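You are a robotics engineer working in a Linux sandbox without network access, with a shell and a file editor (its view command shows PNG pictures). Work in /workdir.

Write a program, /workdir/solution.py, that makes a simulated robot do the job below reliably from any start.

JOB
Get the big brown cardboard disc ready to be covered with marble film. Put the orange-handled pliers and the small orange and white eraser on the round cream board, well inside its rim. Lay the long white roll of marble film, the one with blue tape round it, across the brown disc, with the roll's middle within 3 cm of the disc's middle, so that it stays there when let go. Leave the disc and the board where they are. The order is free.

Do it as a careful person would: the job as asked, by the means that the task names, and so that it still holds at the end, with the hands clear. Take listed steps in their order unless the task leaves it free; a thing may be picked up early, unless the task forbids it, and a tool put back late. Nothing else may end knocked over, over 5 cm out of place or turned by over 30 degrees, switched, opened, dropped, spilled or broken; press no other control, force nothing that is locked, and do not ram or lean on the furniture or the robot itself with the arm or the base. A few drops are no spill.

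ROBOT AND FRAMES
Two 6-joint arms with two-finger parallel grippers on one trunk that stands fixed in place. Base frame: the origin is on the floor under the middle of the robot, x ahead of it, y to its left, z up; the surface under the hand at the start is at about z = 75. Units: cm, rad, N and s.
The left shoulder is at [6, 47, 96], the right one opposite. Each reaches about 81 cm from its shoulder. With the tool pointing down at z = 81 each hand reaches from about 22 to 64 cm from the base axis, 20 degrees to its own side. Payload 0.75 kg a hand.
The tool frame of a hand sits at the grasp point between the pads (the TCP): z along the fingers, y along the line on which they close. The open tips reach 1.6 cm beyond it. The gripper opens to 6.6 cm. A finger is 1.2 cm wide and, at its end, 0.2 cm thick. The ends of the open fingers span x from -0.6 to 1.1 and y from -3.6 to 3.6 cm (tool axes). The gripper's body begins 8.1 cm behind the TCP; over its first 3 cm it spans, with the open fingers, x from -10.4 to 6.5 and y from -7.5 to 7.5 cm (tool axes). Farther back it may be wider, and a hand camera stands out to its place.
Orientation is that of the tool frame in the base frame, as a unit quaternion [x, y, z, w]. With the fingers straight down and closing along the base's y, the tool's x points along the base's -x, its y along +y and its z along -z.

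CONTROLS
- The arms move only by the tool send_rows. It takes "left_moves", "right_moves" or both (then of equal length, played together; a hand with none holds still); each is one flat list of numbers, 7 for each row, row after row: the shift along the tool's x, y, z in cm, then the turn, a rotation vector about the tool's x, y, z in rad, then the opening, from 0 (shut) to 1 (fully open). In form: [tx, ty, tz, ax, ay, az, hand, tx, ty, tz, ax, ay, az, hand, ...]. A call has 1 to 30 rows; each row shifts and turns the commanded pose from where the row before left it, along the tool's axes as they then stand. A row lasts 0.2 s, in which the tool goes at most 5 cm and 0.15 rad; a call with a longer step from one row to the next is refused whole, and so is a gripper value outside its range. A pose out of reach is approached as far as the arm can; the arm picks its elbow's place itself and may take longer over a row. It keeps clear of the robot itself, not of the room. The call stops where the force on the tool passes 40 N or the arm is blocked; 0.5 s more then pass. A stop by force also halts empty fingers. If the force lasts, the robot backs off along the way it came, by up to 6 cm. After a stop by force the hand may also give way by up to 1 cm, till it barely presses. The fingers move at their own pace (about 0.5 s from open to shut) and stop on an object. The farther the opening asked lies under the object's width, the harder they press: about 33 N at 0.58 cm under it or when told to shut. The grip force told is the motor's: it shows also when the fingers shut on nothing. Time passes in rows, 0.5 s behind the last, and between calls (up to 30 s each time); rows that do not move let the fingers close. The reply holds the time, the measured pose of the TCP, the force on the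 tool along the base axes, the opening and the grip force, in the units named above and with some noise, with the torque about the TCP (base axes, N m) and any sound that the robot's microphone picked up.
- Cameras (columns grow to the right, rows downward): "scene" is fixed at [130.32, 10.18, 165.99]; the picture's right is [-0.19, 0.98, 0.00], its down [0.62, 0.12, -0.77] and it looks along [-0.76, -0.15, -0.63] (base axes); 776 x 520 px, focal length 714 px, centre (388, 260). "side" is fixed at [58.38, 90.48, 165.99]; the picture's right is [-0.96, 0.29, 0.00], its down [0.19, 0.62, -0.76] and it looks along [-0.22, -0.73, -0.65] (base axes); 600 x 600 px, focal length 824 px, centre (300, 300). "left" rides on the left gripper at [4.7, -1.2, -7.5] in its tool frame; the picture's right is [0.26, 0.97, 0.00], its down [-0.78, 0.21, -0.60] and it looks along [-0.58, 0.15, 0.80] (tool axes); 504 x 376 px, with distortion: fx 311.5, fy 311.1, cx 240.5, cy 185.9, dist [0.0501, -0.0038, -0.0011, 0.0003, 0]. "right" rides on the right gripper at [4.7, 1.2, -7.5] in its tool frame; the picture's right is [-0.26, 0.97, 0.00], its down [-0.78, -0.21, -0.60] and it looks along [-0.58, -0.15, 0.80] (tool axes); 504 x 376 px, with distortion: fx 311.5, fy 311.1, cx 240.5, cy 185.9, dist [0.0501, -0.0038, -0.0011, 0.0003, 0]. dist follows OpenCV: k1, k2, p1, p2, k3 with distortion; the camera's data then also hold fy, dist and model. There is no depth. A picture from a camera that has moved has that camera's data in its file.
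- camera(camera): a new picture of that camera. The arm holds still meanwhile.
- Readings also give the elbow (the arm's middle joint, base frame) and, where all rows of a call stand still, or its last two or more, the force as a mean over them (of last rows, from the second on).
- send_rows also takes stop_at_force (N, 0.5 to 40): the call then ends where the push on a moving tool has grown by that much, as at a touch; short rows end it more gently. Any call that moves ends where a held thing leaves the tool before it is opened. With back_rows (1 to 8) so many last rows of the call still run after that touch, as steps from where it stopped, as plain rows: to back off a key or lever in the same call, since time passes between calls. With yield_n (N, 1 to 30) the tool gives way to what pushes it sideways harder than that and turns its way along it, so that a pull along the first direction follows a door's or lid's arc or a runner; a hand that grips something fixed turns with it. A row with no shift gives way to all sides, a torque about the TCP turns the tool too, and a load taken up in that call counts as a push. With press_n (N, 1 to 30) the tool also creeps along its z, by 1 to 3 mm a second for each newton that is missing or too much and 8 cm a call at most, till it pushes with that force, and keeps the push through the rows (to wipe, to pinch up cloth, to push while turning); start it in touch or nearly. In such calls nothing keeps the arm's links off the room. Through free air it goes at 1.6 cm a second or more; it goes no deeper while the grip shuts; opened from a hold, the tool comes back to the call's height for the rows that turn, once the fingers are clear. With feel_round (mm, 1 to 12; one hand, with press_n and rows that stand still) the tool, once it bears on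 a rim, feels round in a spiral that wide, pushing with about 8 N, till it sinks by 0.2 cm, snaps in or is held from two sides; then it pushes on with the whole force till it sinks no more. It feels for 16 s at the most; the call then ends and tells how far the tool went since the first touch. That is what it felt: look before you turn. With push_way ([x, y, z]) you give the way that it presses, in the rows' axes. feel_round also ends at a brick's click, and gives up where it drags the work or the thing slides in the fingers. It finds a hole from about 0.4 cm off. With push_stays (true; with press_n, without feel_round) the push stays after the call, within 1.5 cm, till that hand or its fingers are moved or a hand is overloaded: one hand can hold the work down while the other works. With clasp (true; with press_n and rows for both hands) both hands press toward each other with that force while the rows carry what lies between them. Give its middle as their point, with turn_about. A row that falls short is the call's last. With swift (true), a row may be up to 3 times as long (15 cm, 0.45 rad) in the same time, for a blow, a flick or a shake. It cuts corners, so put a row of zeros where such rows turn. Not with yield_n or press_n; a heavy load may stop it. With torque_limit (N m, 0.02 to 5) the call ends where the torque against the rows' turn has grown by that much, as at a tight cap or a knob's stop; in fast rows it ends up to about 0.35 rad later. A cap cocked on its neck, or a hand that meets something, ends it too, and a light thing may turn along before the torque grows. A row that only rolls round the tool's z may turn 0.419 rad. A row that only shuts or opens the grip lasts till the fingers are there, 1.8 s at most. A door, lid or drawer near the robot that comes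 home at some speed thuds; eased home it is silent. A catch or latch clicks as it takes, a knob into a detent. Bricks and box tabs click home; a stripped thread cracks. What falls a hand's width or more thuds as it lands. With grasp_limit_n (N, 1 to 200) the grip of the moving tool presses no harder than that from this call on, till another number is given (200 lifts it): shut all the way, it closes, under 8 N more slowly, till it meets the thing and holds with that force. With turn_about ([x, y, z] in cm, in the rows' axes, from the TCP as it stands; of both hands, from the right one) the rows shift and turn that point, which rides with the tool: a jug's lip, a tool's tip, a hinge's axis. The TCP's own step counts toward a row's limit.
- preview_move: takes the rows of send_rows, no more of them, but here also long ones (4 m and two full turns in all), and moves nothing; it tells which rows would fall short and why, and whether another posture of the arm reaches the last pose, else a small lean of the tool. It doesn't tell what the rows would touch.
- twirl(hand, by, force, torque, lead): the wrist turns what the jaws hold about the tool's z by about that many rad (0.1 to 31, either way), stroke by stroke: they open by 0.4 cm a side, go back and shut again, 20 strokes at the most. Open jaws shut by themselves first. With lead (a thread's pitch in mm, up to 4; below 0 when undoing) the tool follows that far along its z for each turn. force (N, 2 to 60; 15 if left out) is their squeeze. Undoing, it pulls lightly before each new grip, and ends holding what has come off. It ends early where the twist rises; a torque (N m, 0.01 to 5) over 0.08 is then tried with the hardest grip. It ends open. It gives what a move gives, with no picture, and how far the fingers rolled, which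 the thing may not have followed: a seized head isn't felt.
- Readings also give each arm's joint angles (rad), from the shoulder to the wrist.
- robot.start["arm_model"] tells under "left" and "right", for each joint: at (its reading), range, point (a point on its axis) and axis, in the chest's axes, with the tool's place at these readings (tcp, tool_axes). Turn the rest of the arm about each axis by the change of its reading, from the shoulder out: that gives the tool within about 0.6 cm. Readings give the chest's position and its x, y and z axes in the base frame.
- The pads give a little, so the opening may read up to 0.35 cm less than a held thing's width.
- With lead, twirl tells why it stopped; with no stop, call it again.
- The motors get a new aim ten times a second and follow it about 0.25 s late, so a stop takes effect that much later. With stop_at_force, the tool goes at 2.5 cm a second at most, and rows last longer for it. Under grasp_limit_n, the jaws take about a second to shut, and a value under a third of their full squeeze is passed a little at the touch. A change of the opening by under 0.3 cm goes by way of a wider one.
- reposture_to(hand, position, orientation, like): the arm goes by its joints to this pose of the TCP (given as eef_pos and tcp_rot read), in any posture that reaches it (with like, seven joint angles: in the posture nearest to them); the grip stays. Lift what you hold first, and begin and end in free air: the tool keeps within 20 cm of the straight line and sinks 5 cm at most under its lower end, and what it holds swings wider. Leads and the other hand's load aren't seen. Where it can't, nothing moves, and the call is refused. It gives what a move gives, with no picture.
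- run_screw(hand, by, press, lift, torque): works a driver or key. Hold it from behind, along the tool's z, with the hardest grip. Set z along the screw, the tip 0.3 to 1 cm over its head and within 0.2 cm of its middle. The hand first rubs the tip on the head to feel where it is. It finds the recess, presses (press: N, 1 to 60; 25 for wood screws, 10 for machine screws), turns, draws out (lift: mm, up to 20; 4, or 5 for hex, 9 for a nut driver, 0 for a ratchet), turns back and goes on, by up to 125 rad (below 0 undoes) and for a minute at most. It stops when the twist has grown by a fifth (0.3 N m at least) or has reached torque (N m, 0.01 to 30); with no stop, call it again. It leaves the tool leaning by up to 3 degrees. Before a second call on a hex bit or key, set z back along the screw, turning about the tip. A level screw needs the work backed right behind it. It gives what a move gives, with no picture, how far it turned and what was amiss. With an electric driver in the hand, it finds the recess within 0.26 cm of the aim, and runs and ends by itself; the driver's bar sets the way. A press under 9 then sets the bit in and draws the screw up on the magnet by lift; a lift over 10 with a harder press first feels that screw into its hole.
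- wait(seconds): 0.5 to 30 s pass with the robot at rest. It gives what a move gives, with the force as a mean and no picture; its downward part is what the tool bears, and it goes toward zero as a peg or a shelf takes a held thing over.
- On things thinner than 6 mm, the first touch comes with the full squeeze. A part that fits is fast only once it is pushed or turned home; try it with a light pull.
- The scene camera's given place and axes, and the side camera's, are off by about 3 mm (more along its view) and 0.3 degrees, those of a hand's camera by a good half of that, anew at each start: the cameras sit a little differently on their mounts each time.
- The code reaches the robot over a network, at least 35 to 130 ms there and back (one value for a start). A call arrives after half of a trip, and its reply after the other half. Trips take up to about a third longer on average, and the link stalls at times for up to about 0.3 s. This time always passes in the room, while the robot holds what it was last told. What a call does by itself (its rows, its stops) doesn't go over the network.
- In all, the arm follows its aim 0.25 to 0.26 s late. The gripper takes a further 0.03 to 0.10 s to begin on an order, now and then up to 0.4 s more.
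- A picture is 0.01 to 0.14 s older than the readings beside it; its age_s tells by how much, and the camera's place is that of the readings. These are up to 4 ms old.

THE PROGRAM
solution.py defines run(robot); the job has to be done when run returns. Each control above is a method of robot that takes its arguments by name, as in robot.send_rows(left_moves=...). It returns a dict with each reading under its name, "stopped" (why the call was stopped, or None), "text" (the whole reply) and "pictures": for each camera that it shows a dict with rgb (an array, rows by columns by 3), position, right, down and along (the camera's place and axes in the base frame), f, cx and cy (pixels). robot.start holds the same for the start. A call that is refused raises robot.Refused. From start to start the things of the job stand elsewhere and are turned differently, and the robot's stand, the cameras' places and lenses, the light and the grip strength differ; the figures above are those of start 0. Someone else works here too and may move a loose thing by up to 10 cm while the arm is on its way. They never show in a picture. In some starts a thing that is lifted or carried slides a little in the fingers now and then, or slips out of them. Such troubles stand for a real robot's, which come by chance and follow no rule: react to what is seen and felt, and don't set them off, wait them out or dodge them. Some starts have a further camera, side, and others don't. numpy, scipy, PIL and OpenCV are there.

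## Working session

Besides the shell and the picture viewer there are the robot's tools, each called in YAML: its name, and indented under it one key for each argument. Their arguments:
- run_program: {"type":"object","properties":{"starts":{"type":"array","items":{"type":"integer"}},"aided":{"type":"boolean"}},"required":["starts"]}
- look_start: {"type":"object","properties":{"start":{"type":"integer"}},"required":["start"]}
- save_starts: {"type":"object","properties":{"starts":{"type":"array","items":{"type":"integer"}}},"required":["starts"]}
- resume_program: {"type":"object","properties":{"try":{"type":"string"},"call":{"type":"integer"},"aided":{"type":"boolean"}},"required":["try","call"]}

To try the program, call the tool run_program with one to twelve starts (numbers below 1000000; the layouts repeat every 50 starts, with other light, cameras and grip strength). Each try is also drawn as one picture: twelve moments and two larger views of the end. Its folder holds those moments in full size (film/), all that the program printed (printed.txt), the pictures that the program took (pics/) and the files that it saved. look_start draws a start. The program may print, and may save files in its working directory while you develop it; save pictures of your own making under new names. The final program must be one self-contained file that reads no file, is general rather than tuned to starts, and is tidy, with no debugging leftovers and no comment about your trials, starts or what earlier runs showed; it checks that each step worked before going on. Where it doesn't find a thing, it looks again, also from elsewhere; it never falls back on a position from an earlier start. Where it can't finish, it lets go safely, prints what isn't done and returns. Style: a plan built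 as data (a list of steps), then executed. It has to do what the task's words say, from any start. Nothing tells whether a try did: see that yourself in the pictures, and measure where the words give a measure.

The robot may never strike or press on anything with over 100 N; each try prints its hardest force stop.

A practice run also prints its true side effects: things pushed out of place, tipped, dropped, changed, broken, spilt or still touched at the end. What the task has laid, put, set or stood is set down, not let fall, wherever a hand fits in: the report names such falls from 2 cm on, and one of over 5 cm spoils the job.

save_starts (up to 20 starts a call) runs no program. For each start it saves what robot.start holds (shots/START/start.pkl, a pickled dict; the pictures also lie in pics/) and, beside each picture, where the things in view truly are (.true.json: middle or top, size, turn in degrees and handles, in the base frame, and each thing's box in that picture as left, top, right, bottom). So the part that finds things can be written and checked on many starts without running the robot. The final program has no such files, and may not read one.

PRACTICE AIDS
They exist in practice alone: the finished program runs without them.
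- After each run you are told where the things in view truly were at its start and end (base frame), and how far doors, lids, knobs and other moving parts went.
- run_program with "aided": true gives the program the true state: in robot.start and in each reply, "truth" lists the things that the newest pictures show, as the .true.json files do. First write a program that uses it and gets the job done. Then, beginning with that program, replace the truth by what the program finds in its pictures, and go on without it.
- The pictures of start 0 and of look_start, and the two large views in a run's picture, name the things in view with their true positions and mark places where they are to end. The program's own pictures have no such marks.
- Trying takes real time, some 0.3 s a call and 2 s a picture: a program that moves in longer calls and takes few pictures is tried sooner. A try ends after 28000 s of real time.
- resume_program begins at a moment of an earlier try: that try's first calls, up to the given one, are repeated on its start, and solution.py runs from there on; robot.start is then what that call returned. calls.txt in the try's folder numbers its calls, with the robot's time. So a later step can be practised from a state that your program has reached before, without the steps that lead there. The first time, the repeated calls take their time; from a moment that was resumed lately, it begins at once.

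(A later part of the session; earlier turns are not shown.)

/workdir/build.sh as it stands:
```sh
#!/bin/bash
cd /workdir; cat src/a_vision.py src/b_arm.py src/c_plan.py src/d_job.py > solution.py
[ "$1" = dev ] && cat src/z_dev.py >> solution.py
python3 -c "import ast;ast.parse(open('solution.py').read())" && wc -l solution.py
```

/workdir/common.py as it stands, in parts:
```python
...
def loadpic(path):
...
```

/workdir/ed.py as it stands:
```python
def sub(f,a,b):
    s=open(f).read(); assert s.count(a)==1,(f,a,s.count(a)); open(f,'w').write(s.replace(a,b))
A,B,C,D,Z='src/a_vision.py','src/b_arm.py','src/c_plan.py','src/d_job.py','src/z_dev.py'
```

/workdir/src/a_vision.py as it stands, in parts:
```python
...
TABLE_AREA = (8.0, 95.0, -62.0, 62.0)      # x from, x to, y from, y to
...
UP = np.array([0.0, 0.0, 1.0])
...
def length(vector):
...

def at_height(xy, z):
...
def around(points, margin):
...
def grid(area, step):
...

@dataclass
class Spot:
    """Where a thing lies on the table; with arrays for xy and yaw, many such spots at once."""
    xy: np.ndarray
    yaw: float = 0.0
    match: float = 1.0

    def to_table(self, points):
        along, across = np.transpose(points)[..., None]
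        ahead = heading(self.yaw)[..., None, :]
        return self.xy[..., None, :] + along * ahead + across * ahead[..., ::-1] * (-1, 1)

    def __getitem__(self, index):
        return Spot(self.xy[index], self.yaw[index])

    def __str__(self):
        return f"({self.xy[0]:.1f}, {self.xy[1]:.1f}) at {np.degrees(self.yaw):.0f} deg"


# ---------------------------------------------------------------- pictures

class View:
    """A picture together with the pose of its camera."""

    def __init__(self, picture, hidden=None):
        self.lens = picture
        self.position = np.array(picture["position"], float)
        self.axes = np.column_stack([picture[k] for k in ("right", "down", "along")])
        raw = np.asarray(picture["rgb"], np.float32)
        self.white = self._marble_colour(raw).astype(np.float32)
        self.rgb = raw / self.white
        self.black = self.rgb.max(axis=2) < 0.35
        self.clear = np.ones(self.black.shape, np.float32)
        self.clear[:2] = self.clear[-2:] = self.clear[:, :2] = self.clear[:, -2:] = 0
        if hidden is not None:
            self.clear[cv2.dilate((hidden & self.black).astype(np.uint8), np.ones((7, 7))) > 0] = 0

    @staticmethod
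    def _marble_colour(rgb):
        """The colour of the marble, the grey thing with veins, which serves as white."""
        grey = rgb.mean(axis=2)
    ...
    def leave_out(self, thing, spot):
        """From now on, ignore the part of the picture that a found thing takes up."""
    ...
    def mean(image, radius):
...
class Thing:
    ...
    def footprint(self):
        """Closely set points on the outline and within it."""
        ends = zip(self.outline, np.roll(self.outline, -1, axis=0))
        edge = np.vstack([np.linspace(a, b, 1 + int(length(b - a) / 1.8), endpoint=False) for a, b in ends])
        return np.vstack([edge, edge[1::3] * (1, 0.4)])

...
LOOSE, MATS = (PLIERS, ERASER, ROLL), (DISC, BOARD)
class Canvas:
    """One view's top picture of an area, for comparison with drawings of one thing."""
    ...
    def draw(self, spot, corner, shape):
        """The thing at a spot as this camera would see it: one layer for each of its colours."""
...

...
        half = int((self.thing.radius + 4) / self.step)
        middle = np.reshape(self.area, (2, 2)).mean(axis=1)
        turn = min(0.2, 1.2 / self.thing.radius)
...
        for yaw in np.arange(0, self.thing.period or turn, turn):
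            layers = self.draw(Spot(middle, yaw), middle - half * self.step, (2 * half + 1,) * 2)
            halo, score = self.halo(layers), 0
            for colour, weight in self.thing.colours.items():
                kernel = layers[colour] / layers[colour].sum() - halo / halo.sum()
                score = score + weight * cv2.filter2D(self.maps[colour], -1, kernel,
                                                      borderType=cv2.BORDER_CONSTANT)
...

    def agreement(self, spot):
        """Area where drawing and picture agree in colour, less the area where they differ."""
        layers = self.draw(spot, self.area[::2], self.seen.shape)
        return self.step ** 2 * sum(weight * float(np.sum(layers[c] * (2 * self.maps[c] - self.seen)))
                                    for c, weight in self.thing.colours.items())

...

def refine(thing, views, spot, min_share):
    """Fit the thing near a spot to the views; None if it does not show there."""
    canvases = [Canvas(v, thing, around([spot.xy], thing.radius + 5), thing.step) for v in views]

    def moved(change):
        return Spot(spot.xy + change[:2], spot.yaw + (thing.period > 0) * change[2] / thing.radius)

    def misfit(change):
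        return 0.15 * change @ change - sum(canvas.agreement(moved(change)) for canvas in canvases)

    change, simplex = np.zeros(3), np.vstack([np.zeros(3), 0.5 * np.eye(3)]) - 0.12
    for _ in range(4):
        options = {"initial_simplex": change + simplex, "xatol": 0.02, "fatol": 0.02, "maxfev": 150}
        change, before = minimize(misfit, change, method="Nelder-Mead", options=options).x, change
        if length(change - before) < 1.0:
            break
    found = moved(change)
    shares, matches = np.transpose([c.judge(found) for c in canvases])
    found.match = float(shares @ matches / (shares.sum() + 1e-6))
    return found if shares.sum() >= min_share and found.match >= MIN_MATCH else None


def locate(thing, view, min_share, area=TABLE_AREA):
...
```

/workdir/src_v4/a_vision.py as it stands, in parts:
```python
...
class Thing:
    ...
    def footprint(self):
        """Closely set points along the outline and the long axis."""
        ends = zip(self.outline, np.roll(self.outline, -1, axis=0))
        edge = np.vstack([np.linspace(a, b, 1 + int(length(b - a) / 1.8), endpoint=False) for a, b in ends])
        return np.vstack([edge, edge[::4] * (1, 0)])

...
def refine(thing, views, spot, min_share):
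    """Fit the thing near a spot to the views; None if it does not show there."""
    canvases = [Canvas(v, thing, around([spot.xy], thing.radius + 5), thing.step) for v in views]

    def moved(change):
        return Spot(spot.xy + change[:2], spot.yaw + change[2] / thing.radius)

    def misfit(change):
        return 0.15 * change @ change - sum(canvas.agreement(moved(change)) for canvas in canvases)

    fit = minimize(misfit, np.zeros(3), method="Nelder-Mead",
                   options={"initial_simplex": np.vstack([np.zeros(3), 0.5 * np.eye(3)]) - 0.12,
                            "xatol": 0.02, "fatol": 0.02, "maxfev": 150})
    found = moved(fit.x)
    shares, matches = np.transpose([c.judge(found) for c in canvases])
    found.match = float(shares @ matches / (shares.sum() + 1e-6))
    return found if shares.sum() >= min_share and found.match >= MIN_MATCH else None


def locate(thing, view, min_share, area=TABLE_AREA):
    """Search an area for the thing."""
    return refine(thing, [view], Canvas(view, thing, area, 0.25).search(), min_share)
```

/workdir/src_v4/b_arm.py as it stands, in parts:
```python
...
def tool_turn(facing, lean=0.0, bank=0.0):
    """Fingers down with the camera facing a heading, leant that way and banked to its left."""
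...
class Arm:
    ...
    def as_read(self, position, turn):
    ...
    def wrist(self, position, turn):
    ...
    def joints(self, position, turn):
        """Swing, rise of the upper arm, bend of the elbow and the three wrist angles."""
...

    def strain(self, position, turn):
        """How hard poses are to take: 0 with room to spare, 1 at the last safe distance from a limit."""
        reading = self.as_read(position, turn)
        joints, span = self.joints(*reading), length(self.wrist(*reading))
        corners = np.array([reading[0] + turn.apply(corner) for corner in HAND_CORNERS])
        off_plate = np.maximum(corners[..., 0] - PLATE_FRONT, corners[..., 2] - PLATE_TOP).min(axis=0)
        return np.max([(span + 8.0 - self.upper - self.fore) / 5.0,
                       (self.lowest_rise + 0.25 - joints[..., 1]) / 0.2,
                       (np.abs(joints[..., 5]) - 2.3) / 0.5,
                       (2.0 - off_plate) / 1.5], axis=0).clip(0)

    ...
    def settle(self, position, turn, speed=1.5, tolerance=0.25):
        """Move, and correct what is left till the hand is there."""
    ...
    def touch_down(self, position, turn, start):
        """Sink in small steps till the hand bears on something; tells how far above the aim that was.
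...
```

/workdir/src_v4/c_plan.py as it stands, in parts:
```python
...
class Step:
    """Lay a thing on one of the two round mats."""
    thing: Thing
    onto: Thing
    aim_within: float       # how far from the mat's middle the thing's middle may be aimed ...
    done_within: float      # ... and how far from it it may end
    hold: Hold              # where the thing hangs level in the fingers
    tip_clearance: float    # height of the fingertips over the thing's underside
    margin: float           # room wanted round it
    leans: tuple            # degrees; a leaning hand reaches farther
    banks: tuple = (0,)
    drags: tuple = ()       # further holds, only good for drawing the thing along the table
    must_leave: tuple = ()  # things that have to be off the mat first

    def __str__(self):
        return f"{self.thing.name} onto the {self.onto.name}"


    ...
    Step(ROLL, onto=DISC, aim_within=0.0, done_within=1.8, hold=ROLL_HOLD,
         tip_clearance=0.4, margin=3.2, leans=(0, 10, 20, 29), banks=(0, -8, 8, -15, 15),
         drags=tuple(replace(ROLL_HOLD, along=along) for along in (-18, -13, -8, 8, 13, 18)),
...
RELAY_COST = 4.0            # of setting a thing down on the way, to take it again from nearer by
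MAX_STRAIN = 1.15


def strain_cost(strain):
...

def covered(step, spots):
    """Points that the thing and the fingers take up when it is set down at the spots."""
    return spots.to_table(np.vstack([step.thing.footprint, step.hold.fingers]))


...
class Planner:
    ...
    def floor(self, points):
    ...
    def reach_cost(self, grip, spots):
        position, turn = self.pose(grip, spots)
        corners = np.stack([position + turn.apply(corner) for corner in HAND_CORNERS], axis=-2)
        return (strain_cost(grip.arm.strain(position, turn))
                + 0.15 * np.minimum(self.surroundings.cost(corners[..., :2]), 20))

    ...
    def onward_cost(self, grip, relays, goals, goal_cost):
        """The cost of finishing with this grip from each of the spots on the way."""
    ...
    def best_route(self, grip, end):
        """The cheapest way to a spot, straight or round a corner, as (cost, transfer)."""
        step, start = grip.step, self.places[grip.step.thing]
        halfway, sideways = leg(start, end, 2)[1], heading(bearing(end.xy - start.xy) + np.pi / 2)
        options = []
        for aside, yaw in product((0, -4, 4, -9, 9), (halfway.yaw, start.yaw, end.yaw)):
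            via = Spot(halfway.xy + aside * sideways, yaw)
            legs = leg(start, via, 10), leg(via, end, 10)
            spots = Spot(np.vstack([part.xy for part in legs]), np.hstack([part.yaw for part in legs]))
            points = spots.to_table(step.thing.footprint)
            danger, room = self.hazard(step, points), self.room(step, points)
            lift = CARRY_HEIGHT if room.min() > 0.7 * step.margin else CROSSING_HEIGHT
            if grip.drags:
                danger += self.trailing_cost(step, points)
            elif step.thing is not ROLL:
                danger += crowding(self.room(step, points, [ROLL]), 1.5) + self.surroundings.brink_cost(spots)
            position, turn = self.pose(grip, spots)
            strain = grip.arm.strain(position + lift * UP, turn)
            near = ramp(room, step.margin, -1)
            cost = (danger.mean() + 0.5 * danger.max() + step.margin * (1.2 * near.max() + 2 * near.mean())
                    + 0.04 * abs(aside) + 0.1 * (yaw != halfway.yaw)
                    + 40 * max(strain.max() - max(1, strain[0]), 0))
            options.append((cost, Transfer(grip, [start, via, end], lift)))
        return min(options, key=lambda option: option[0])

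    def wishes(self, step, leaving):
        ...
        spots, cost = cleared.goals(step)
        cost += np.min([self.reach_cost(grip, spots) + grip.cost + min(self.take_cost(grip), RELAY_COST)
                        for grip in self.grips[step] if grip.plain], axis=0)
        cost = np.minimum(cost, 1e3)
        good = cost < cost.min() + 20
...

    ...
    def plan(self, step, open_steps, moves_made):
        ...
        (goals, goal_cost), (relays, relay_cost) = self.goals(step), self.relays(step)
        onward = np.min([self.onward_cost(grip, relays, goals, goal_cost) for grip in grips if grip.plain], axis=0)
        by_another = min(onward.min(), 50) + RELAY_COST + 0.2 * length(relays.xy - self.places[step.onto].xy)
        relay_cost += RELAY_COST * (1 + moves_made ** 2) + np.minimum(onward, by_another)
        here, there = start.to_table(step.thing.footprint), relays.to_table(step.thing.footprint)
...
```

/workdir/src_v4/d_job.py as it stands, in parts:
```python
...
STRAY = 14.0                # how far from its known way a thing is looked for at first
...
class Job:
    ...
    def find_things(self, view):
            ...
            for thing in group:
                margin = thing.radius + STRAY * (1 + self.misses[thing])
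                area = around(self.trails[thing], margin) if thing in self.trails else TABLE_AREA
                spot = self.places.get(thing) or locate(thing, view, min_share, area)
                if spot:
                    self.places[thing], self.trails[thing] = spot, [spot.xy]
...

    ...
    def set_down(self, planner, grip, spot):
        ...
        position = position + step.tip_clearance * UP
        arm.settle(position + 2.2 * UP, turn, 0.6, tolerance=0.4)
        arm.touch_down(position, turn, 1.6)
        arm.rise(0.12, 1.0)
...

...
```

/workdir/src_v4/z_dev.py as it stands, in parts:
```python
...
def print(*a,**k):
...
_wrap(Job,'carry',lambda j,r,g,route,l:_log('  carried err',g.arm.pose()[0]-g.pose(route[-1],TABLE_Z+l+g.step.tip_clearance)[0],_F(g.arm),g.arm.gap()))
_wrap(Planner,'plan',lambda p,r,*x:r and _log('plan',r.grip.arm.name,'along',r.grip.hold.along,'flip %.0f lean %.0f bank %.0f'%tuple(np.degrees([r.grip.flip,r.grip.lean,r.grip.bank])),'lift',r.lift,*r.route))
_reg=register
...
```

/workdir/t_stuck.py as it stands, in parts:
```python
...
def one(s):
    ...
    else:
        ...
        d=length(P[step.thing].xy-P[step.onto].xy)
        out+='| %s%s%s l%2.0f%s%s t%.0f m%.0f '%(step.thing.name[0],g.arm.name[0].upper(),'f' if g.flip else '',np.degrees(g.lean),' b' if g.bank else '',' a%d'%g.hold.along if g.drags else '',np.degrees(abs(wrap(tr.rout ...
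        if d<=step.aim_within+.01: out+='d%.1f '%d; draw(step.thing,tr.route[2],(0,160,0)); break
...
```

```bash
cd /workdir && python3 - <<'E'
from ed import *
s=open(A).read()
a=s.index('    def mean_under('); b=s.index('    def agreement(')
s=s[:a]+'''    def search(self, count):
        """The spots in the whole area that look most like the thing, some way apart from each other."""
        half = int((self.thing.radius + 4) / self.step)
        middle = np.reshape(self.area, (2, 2)).mean(axis=1)
        turn = min(0.2, 1.2 / self.thing.radius)
        best, yaws = np.full(self.seen.shape, -np.inf), np.zeros(self.seen.shape)
        for yaw in np.arange(0, self.thing.period or turn, turn):
            layers = self.draw(Spot(middle, yaw), middle - half * self.step, (2 * half + 1,) * 2)
            halo, score = self.halo(layers), 0
            for colour, weight in self.thing.colours.items():
                kernel = layers[colour] / layers[colour].sum() - halo / halo.sum()
                score = score + weight * cv2.filter2D(self.maps[colour], -1, kernel,
                                                      borderType=cv2.BORDER_CONSTANT)
            best, yaws = np.maximum(best, score), np.where(score > best, yaw, yaws)
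        cells = grid(self.area, self.step)
        for _ in range(count):
            peak = np.unravel_index(best.argmax(), best.shape)
            yield Spot(cells[peak], yaws[peak])
            best[length(cells - cells[peak]) < 0.7 * self.thing.radius] = -np.inf

'''+s[b:]
open(A,'w').write(s)
sub(A,'np.float32(seen) if','seen if')
sub(A,'''    """Search an area for the thing."""
    return refine(thing, [view], Canvas(view, thing, area, 0.25).search(), min_share)''','''    """Search an area for the thing.  A mat may be pale and half covered, so more places are tried for it."""
    guesses = Canvas(view, thing, area, 0.25).search(10 if thing in MATS else 1)
    found = filter(None, (refine(thing, [view], spot, min_share) for spot in guesses))
    return max(found, key=lambda spot: spot.match, default=None)''')
E
python3 t_board.py; timeout 560 python3 t_reg.py
```

```text
004 (25.8, 11.8) at 0 deg 0.889854371547699 (26.1, 12.4) at 0 deg 0.7365831732749939 (np.float32(0.7219207), np.float32(0.7323435))
221 (26.0, 12.2) at 0 deg 0.943079948425293 (26.1, 12.4) at 0 deg 0.8109389543533325 (np.float32(0.4760015), np.float32(0.8069133))
257 (19.5, -70.3) at 0 deg 0.9470953941345215 (26.1, 12.4) at 0 deg 0.7351592183113098 (np.float32(0.382856), np.float32(0.72111726))
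runs/012_start64/pics/229_scene.png ['cream board old (33.3, 18.0) at 0 deg 0.87 new (22.8, -66.6) at 0 deg 0.98']
runs/012_start64/pics/325_scene.png ['cream board old (33.4, 18.0) at -0 deg 0.82 new (22.0, -62.9) at 0 deg 1.07']
runs/012_start65/pics/000_scene.png ['brown disc old (32.0, -10.6) at 0 deg 0.92 new (31.4, -10.7) at 0 deg 0.96']
runs/012_start66/pics/000_scene.png ['brown disc old (36.0, -20.2) at 0 deg 0.87 new (36.5, -20.0) at 0 deg 0.97']
runs/012_start67/pics/210_scene.png ['brown disc old (31.0, -19.1) at 1 deg 0.86 new (31.6, -19.4) at 0 deg 0.96']
runs/012_start70/pics/217_scene.png ['brown disc old (36.0, -15.4) at 0 deg 0.89 new (35.7, -15.7) at 0 deg 0.97']
runs/012_start71/pics/322_scene.png ['brown disc old (36.5, -15.2) at 0 deg 0.87 new (36.8, -14.8) at 0 deg 0.98']
runs/012_start75/pics/000_scene.png ['brown disc old (35.6, -20.4) at -1 deg 0.87 new (35.9, -20.1) at 0 deg 0.97']
runs/012_start76/pics/127_scene.png ['cream board old (27.4, 13.6) at 0 deg 0.90 new (26.4, 13.8) at 0 deg 0.93']
runs/012_start78/pics/000_scene.png ['brown disc old (30.5, -19.8) at 1 deg 0.88 new (29.8, -19.9) at 0 deg 0.96']
runs/012_start78/pics/174_scene.png ['cream board old (25.4, 12.4) at 1 deg 0.89 new (24.8, 11.9) at 0 deg 0.98', 'brown disc old (30.8, -19.8) at -1 deg 0.78 new (30.2, -19.7) at 0 deg 0.85']
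runs/012_start80/pics/115_scene.png ['film roll old None False new (58.7, -9.3) at 90 deg 0.88']
runs/013_start59/pics/000_scene.png ['brown disc old (30.9, -15.1) at -0 deg 0.92 new (30.5, -15.2) at 0 deg 0.96']
runs/013_start74/pics/194_scene.png ['cream board old None False new (33.1, 11.0) at 0 deg 0.90']
runs/013_start82/pics/000_scene.png ['brown disc old (31.2, -10.0) at 0 deg 0.81 new (31.6, -9.9) at 0 deg 0.98']
runs/013_start82/pics/161_scene.png ['cream board old (27.4, 20.7) at -0 deg 0.96 new (27.0, 20.8) at 0 deg 0.98', 'brown disc old (29.8, -12.6) at -0 deg 0.87 new (30.1, -12.3) at 0 deg 0.99']
runs/013_start82/pics/213_scene.png ['cream board old (27.3, 20.6) at 0 deg 0.95 new (26.8, 20.5) at 0 deg 0.99']
runs/013_start83/pics/000_scene.png ['brown disc old (30.4, -19.4) at -0 deg 0.91 new (29.7, -19.2) at 0 deg 0.98']
runs/013_start83/pics/093_scene.png ['brown disc old (30.6, -19.3) at -2 deg 0.91 new (31.5, -19.4) at 0 deg 0.99']
runs/013_start84/pics/124_scene.png ['brown disc old (30.8, -9.6) at -2 deg 0.93 new (30.4, -9.7) at 0 deg 0.96']
runs/013_start84/pics/170_scene.png ['cream board old (30.5, 21.6) at 2 deg 0.94 new (30.0, 21.9) at 0 deg 0.97']
runs/013_start85/pics/000_scene.png ['brown disc old (31.1, -9.9) at -0 deg 0.81 new (31.5, -9.7) at 0 deg 0.96']
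runs/013_start85/pics/210_scene.png ['brown disc old (31.2, -9.7) at -1 deg 0.88 new (31.5, -9.5) at 0 deg 0.98']
runs/013_start86/pics/000_scene.png ['brown disc old (31.1, -19.7) at -0 deg 0.91 new (30.4, -19.8) at 0 deg 0.95']
runs/013_start87/pics/000_scene.png ['brown disc old (31.7, -9.4) at -0 deg 0.92 new (31.2, -9.6) at 0 deg 0.95']
runs/017_start51/pics/176_scene.png ['cream board old None False new (26.8, 14.2) at 0 deg 0.96']
runs/017_start51/pics/271_scene.png ['cream board old None False new (26.8, 13.8) at 0 deg 1.04']
runs/017_start52/pics/000_scene.png ['brown disc old (31.2, -19.6) at -0 deg 0.92 new (30.8, -19.7) at 0 deg 0.96']
runs/017_start52/pics/214_scene.png ['cream board old None False new (27.2, 13.9) at 0 deg 0.93', 'brown disc old (31.2, -19.5) at -0 deg 0.91 new (30.7, -19.6) at 0 deg 0.94']
runs/017_start52/pics/303_scene.png ['cream board old None False new (27.0, 13.3) at 0 deg 0.97']
runs/017_start53/pics/000_scene.png ['brown disc old (31.6, -14.2) at -1 deg 0.92 new (31.2, -14.4) at 0 deg 0.96']
runs/017_start54/pics/000_scene.png ['brown disc old (30.6, -20.8) at -1 deg 0.92 new (30.1, -20.9) at 0 deg 0.97']
runs/017_start54/pics/256_scene.png ['brown disc old (30.9, -20.4) at -0 deg 0.93 new (30.1, -20.9) at 0 deg 0.98']
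runs/017_start83/pics/000_scene.png ['brown disc old (30.4, -19.4) at -0 deg 0.91 new (29.7, -19.2) at 0 deg 0.98']
runs/018_start122/pics/000_scene.png ['brown disc old (29.2, -15.1) at 0 deg 0.94 new (28.4, -15.2) at 0 deg 0.97']
runs/018_start122/pics/211_scene.png ['brown disc old (29.2, -15.0) at -0 deg 0.94 new (28.8, -15.0) at 0 deg 0.97']
runs/018_start130/pics/127_scene.png ['cream board old None False new (37.4, 11.1) at 0 deg 0.69']
runs/018_start56/pics/000_scene.png ['brown disc old (31.1, -14.9) at 0 deg 0.90 new (30.6, -15.0) at 0 deg 0.96']
runs/018_start56/pics/123_scene.png ['brown disc old (31.1, -14.7) at -0 deg 0.91 new (30.6, -14.8) at 0 deg 0.94']
runs/018_start57/pics/266_scene.png ['brown disc old (31.5, -14.7) at 0 deg 0.92 new (30.9, -15.0) at 0 deg 0.98']
runs/018_start58/pics/221_scene.png ['brown disc old (31.5, -9.7) at 1 deg 0.93 new (30.8, -10.0) at 0 deg 0.98']
runs/018_start60/pics/211_scene.png ['cream board old (26.3, 16.2) at 41 deg 0.63 new (26.0, 11.9) at 0 deg 0.92']
runs/018_start60/pics/317_scene.png ['cream board old (25.8, 16.7) at 31 deg 0.58 new (17.8, -66.4) at 0 deg 0.93']
runs/018_start62/pics/000_scene.png ['brown disc old (31.2, -14.8) at -0 deg 0.90 new (30.7, -14.7) at 0 deg 0.96']
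runs/018_start62/pics/163_scene.png ['brown disc old (31.1, -14.7) at 0 deg 0.90 new (31.5, -14.7) at 0 deg 0.97']
runs/018_start63/pics/163_scene.png ['cream board old (35.5, 12.6) at -0 deg 0.88 new (34.9, 12.4) at 0 deg 0.90']
runs/018_start79/pics/127_scene.png ['brown disc old (31.2, -15.3) at -1 deg 0.93 new (31.3, -14.8) at 0 deg 0.98']
runs/018_start60/pics/257_scene.png ['cream board old (26.0, 15.7) at 22 deg 0.57 new (19.5, -70.3) at 0 deg 0.95']
133
```

```bash
cd /workdir && cp src_v4/a_vision.py src/a_vision.py && python3 - <<'E'
from ed import *
sub(A,'''def refine(thing, views, spot, min_share):''','''def refine(thing, views, spot, min_share, rounds=3):''')
sub(A,'''        return Spot(spot.xy + change[:2], spot.yaw + change[2] / thing.radius)''','''        return Spot(spot.xy + change[:2], spot.yaw + (thing.period > 0) * change[2] / thing.radius)''')
sub(A,'''    found = moved(fit.x)
''','''    found = moved(fit.x)
    if length(fit.x) > 1.5 and rounds > 1:
        return refine(thing, views, found, min_share, rounds - 1)
''')
sub(A,'''        """Closely set points along the outline and the long axis."""''','''        """Closely set points on the outline and within it."""''')
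sub(A,'''np.vstack([edge, edge[::4] * (1, 0)])''','''np.vstack([edge, edge[1::3] * (1, 0.4)])''')
sub(A,'''def locate(thing, view, min_share, area=TABLE_AREA):
    """Search an area for the thing."""
    return refine(thing, [view], Canvas(view, thing, area, 0.25).search(), min_share)''','''def locate(thing, view, min_share, area=TABLE_AREA, hints=()):
    """Search an area for the thing, try some likely spots as well, and take the best match."""
    guesses = Canvas(view, thing, area, 0.25).search(), *hints
    found = filter(None, (refine(thing, [view], spot, min_share) for spot in guesses))
    return max(found, key=lambda spot: spot.match, default=None)''')
sub(D,'''                margin = thing.radius + STRAY * (1 + self.misses[thing])
                area = around(self.trails[thing], margin) if thing in self.trails else TABLE_AREA
                spot = self.places.get(thing) or locate(thing, view, min_share, area)
''','''                trail = self.trails.get(thing, [])
                area = around(trail, thing.radius + STRAY * (1 + self.misses[thing])) if trail else TABLE_AREA
                hints = [Spot(point) for point in trail if thing in MATS]       # a covered mat hardly stands out
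                spot = self.places.get(thing) or locate(thing, view, min_share, area, hints)
''')
E
cat > t_reg.py <<'E'
import sys,glob,re,json
from common import loadpic
from multiprocessing import Pool
N={};O={}
exec(open('src/a_vision.py').read(),N); exec(open('src_v4/a_vision.py').read(),O)
import numpy as np
def find(M,pic,last=None,shift=0):
    v=M['View'](pic); P={}
    for g,ms in ((M['LOOSE'],0.6),(M['MATS'],0.15)):
        for t in g:
            a=[]
            if last and t in M['MATS'] and t.name in last:
                p=last[t.name].xy+shift; a=[M['around']([p],t.radius+14)]+([[M['Spot'](p)]] if M is N else [])
            s=M['locate'](t,v,ms,*a)
            if s: P[t]=s
        for t in g:
            if t in P: v.leave_out(t,P[t])
    return {t.name:s for t,s in P.items()}
def diff(f,a,b):
    return ['%s %s old %s %s new %s %s'%(f,k,a.get(k),k in a and '%.2f'%a[k].match,b.get(k),k in b and '%.2f'%b[k].match)
            for k in set(a)|set(b) if k not in a or k not in b or np.linalg.norm(a[k].xy-b[k].xy)>0.5]
def one(d):
    s=sorted(glob.glob(d+'/pics/*_scene.png')); p=loadpic(s[0]); first=find(N,p); out=diff(s[0],find(O,p),first)
    f=s[-1] if 'start60' not in d else d+'/pics/257_scene.png'
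    p=loadpic(f); new=find(N,p,first); out+=diff(f,find(O,p,first),new)
    a=np.random.default_rng(len(s)).uniform(0,6.3)
    return out+diff('SHIFT '+f,new,find(N,p,first,9*np.array([np.cos(a),np.sin(a)])))
if __name__=='__main__':
    with Pool(2) as p:
        for o in p.imap(one,sorted(glob.glob('runs/01[2378]_*'))):
            for l in o: print(l,flush=True)
    print('end')
E
timeout 570 python3 t_reg.py
```

```text
runs/018_start60/pics/257_scene.png cream board old (26.0, 15.5) at 18 deg 0.56 new (26.0, 12.5) at 0 deg 0.73
end
```

```bash
cd /workdir && python3 - <<'E'
from ed import *
sub(C,'''    banks: tuple = (0,)
''','''    max_bank: float = 0.0   # degrees; so does one that is turned about a round thing's axis
''')
sub(C,'banks=(0, -8, 8, -15, 15),','max_bank=15,')
s=open(C).read()
a=s.index('@dataclass\nclass Grip:'); b=s.index('def covered(')
s=s[:a]+'''@dataclass
class Grip:
    """A way for a hand to hold a step's thing."""
    arm: Arm
    step: Step
    hold: Hold
    flip: float
    lean: float
    failures: int = 0

    @property
    def drags(self):
        return self.hold is not self.step.hold

    @property
    def cost(self):
        off_balance = abs(self.hold.along) / self.step.thing.radius
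        return 3.0 * self.lean ** 2 + 1.1 * off_balance + 0.3 * self.failures ** 3

    def banked_pose(self, spot, floor, bank):
        turn = tool_turn(spot.yaw + self.flip, self.lean, bank)
        depth = (1.6 * np.cos(self.lean) + 0.6 * np.sin(self.lean)) * np.cos(bank) + 3.5 * np.abs(np.sin(bank))
        middle = at_height(spot.to_table([(self.hold.along, 0)])[..., 0, :], floor + self.step.thing.height / 2)
        middle, down = middle - turn.apply([0.25, 0, 0]), turn.apply(UP)
        return middle + down * ((floor + depth - middle[..., 2]) / down[..., 2])[..., None], turn

    def pose(self, spot, floor):
        """The tool's pose with the fingers astride the thing and their lowest corner on the floor.

        What slips out of a banked hand is sent rolling, so the hand banks no more than its reach needs.
        """
        if not self.step.max_bank:
            return self.banked_pose(spot, floor, 0.0)
        left, right = (self.arm.stretch(*self.banked_pose(spot, floor, bank)) for bank in (0.05, -0.05))
        excess, gain = np.maximum((left + right) / 2 - EASY_STRETCH, 0), (right - left) / 0.1
        limit = np.radians(self.step.max_bank)
        return self.banked_pose(spot, floor, np.clip(excess * gain / (gain ** 2 + 1), -limit, limit))


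def all_grips(step, arms):
    ways = product(arms, (step.hold, *step.drags), (0, np.pi), np.radians(step.leans))
    return [Grip(arm, step, hold, flip, lean) for arm, hold, flip, lean in ways]


def banking(turn):
    return np.abs(turn.apply([0, 1, 0])[..., 2])


'''+s[b:]
open(C,'w').write(s)
sub(C,'MAX_STRAIN = 1.15\n','MAX_STRAIN = 1.15\nEASY_STRETCH = 0.8\n')
sub(C,'''        return (strain_cost(grip.arm.strain(position, turn))
''','''        return (strain_cost(grip.arm.strain(position, turn)) + 50 * banking(turn) ** 2
''')
sub(C,'''                    + 0.04 * abs(aside) + 0.1 * (yaw != halfway.yaw)
''','''                    + 0.04 * abs(aside) + 0.1 * (yaw != halfway.yaw) + 15 * banking(turn).mean()
''')
sub(C,'for grip in self.grips[step] if grip.plain]','for grip in self.grips[step] if not grip.drags]')
sub(C,'''        onward = np.min([self.onward_cost(grip, relays, goals, goal_cost) for grip in grips if grip.plain], axis=0)
''','''        onward = np.min([self.onward_cost(grip, relays, goals, goal_cost)
                         for grip in grips if not grip.drags], axis=0)
''')
sub(B,'''    def strain(self, position, turn):''','''    def stretch(self, position, turn):
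        """From 0 with the elbow well bent to 1 as near to full stretch as is safe."""
        return (length(self.wrist(*self.as_read(position, turn))) + 8.0 - self.upper - self.fore) / 5.0

    def strain(self, position, turn):''')
sub(B,'''        joints, span = self.joints(*reading), length(self.wrist(*reading))
''','''        joints = self.joints(*reading)
''')
sub(B,'''np.max([(span + 8.0 - self.upper - self.fore) / 5.0,''','''np.max([self.stretch(position, turn),''')
sub(D,'''        arm.settle(position + 2.2 * UP, turn, 0.6, tolerance=0.4)
        arm.touch_down(position, turn, 1.6)''','''        arm.settle(position + 2.6 * UP, turn, 0.6, tolerance=0.4)
        arm.touch_down(position, turn, 2.1)''')
sub(Z,'''tuple(np.degrees([r.grip.flip,r.grip.lean,r.grip.bank]))''','''tuple(np.degrees([r.grip.flip,r.grip.lean,banking(p.pose(r.grip,r.route[0])[1])]))''')
for f in ('t_plan.py','t_stuck.py'):
    sub(f,"' b' if g.bank else ''","' b%.0f/%.0f'%tuple(np.degrees([banking(pl.pose(g,q)[1]) for q in tr.route[:2]])) if step.max_bank else ''")
E
./build.sh dev; timeout 560 python3 t_plan.py 0 20
```

```text
1356 solution.py
 0 | pR l10 t20 h3.7 | pL l 0 t4 h2.7 d2.8 | eR l25 t20 h2.7 | eL l 0 t7 h2.7 d4.6 | fR l29 b10/0 t6 h2.7 d0.0 18s
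 1 | pR l25 t30 h3.7 d4.2 | eR l10 t0 h2.7 | eLf l18 t45 h3.7 d4.6 | fR l20 b3/0 a-18 t0 h2.7 | fR l29 b0/0 t2 h2.7 d0.0 14s
 2 | pR l25 t20 h3.7 | pL l 0 t5 h2.7 d3.5 | eR l18 t15 h3.7 d3.9 | fR l10 b0/0 a-18 t10 h2.7 | fR l20 b0/0 t8 h2.7 d0.0 20s
 3 | pR l25 t40 h3.7 | pLf l10 t5 h2.7 d4.2 | eLf l25 t31 h3.7 d4.6 | fR l29 b3/0 t2 h2.7 d0.0 15s
 4 | pR l25 t0 h3.7 d3.5 | eR l25 t15 h2.7 d4.6 | fR l29 b5/0 a-18 t10 h2.7 | fR l29 b0/0 t4 h3.7 d0.0 11s
 5 | pR l25 t0 h3.7 d4.2 | eR l25 t15 h2.7 d4.6 | fR l29 b2/0 t14 h2.7 d0.0 10s
 6 | pR l25 t30 h3.7 d3.5 | eLf l18 t46 h3.7 d4.6 | fLf l20 b0/0 a13 t0 h2.7 | fR l29 b0/0 t10 h2.7 d0.0 13s
 7 | pR l25 t20 h3.7 | pL l 0 t4 h2.7 d2.8 | eLf l25 t1 h2.7 d4.6 | fLf l29 b0/0 a13 t0 h2.7 | fR l29 b0/0 t14 h2.7 d0.0 20s
 8 | pLf l25 t14 h3.7 d2.8 | eLf l18 t2 h2.7 d4.6 | fLf l29 b8/0 a13 t10 h2.7 | fLf l29 b0/0 t24 h2.7 d0.0 17s
 9 | pR l25 t0 h3.7 | pL l 0 t45 h2.7 d2.8 | eLf l25 t45 h3.7 d4.6 | fR l29 b0/0 t14 h2.7 d0.0 17s
10 | pR l18 t31 h3.7 d4.2 | eR l10 t20 h2.7 | eL l 0 t10 h3.7 d3.9 | fR l20 b6/0 a-18 t0 h2.7 | fR l20 b0/0 t6 h2.7 d0.0 14s
11 | pLf l25 t1 h3.7 d2.8 | eLf l25 t27 h2.7 d4.6 | fLf l20 b3/0 a13 t10 h2.7 | fLf l29 b0/0 t12 h2.7 d0.0 11s
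12 | pR l25 t0 h3.7 | pLf l 0 t30 h2.7 d4.2 | eR l18 t15 h2.7 d4.6 | fR l20 b0/0 t18 h2.7 d0.0 15s
13 | pR l25 t1 h3.7 d4.2 | eR l25 t16 h2.7 d4.6 | fR l20 b0/0 a-8 t10 h2.7 | fR l29 b0/0 t8 h3.7 d0.0 12s
14 | pR l25 t1 h3.7 d3.5 | eR l18 t20 h2.7 | eL l 0 t6 h2.7 d4.6 | fLf l29 b5/0 t14 h2.7 d0.0 14s
15 | pLf l25 t15 h3.7 d2.8 | eLf l18 t15 h2.7 d4.6 | fR l29 b3/0 t18 h2.7 d0.0 12s
16 | pR l25 t0 h3.7 d4.2 | eR l25 t14 h2.7 d4.6 | fR l20 b3/0 a-18 t0 h2.7 | fR l29 b2/0 t14 h2.7 d0.0 12s
17 | pR l18 t14 h3.7 d2.8 | eR l25 t13 h2.7 d4.6 | fR l29 b1/0 a-13 t10 h2.7 | fR l20 b0/0 t8 h2.7 d0.0 12s
18 | pR l10 t0 h3.7 | pL l 0 t0 h2.7 d2.8 | eR l18 t0 h2.7 | eLf l 0 t0 h2.7 d4.6 | fR l29 b5/0 a-18 t10 h2.7 | fR l29 b5/0 t16 h2.7 d0.0 23s
19 | pR l18 t0 h3.7 | pLf l 0 t0 h2.7 d2.8 | eR l25 t20 h2.7 | eLf l 0 t4 h2.7 d4.6 | fR l29 b15/0 t10 h2.7 d0.0 16s
```

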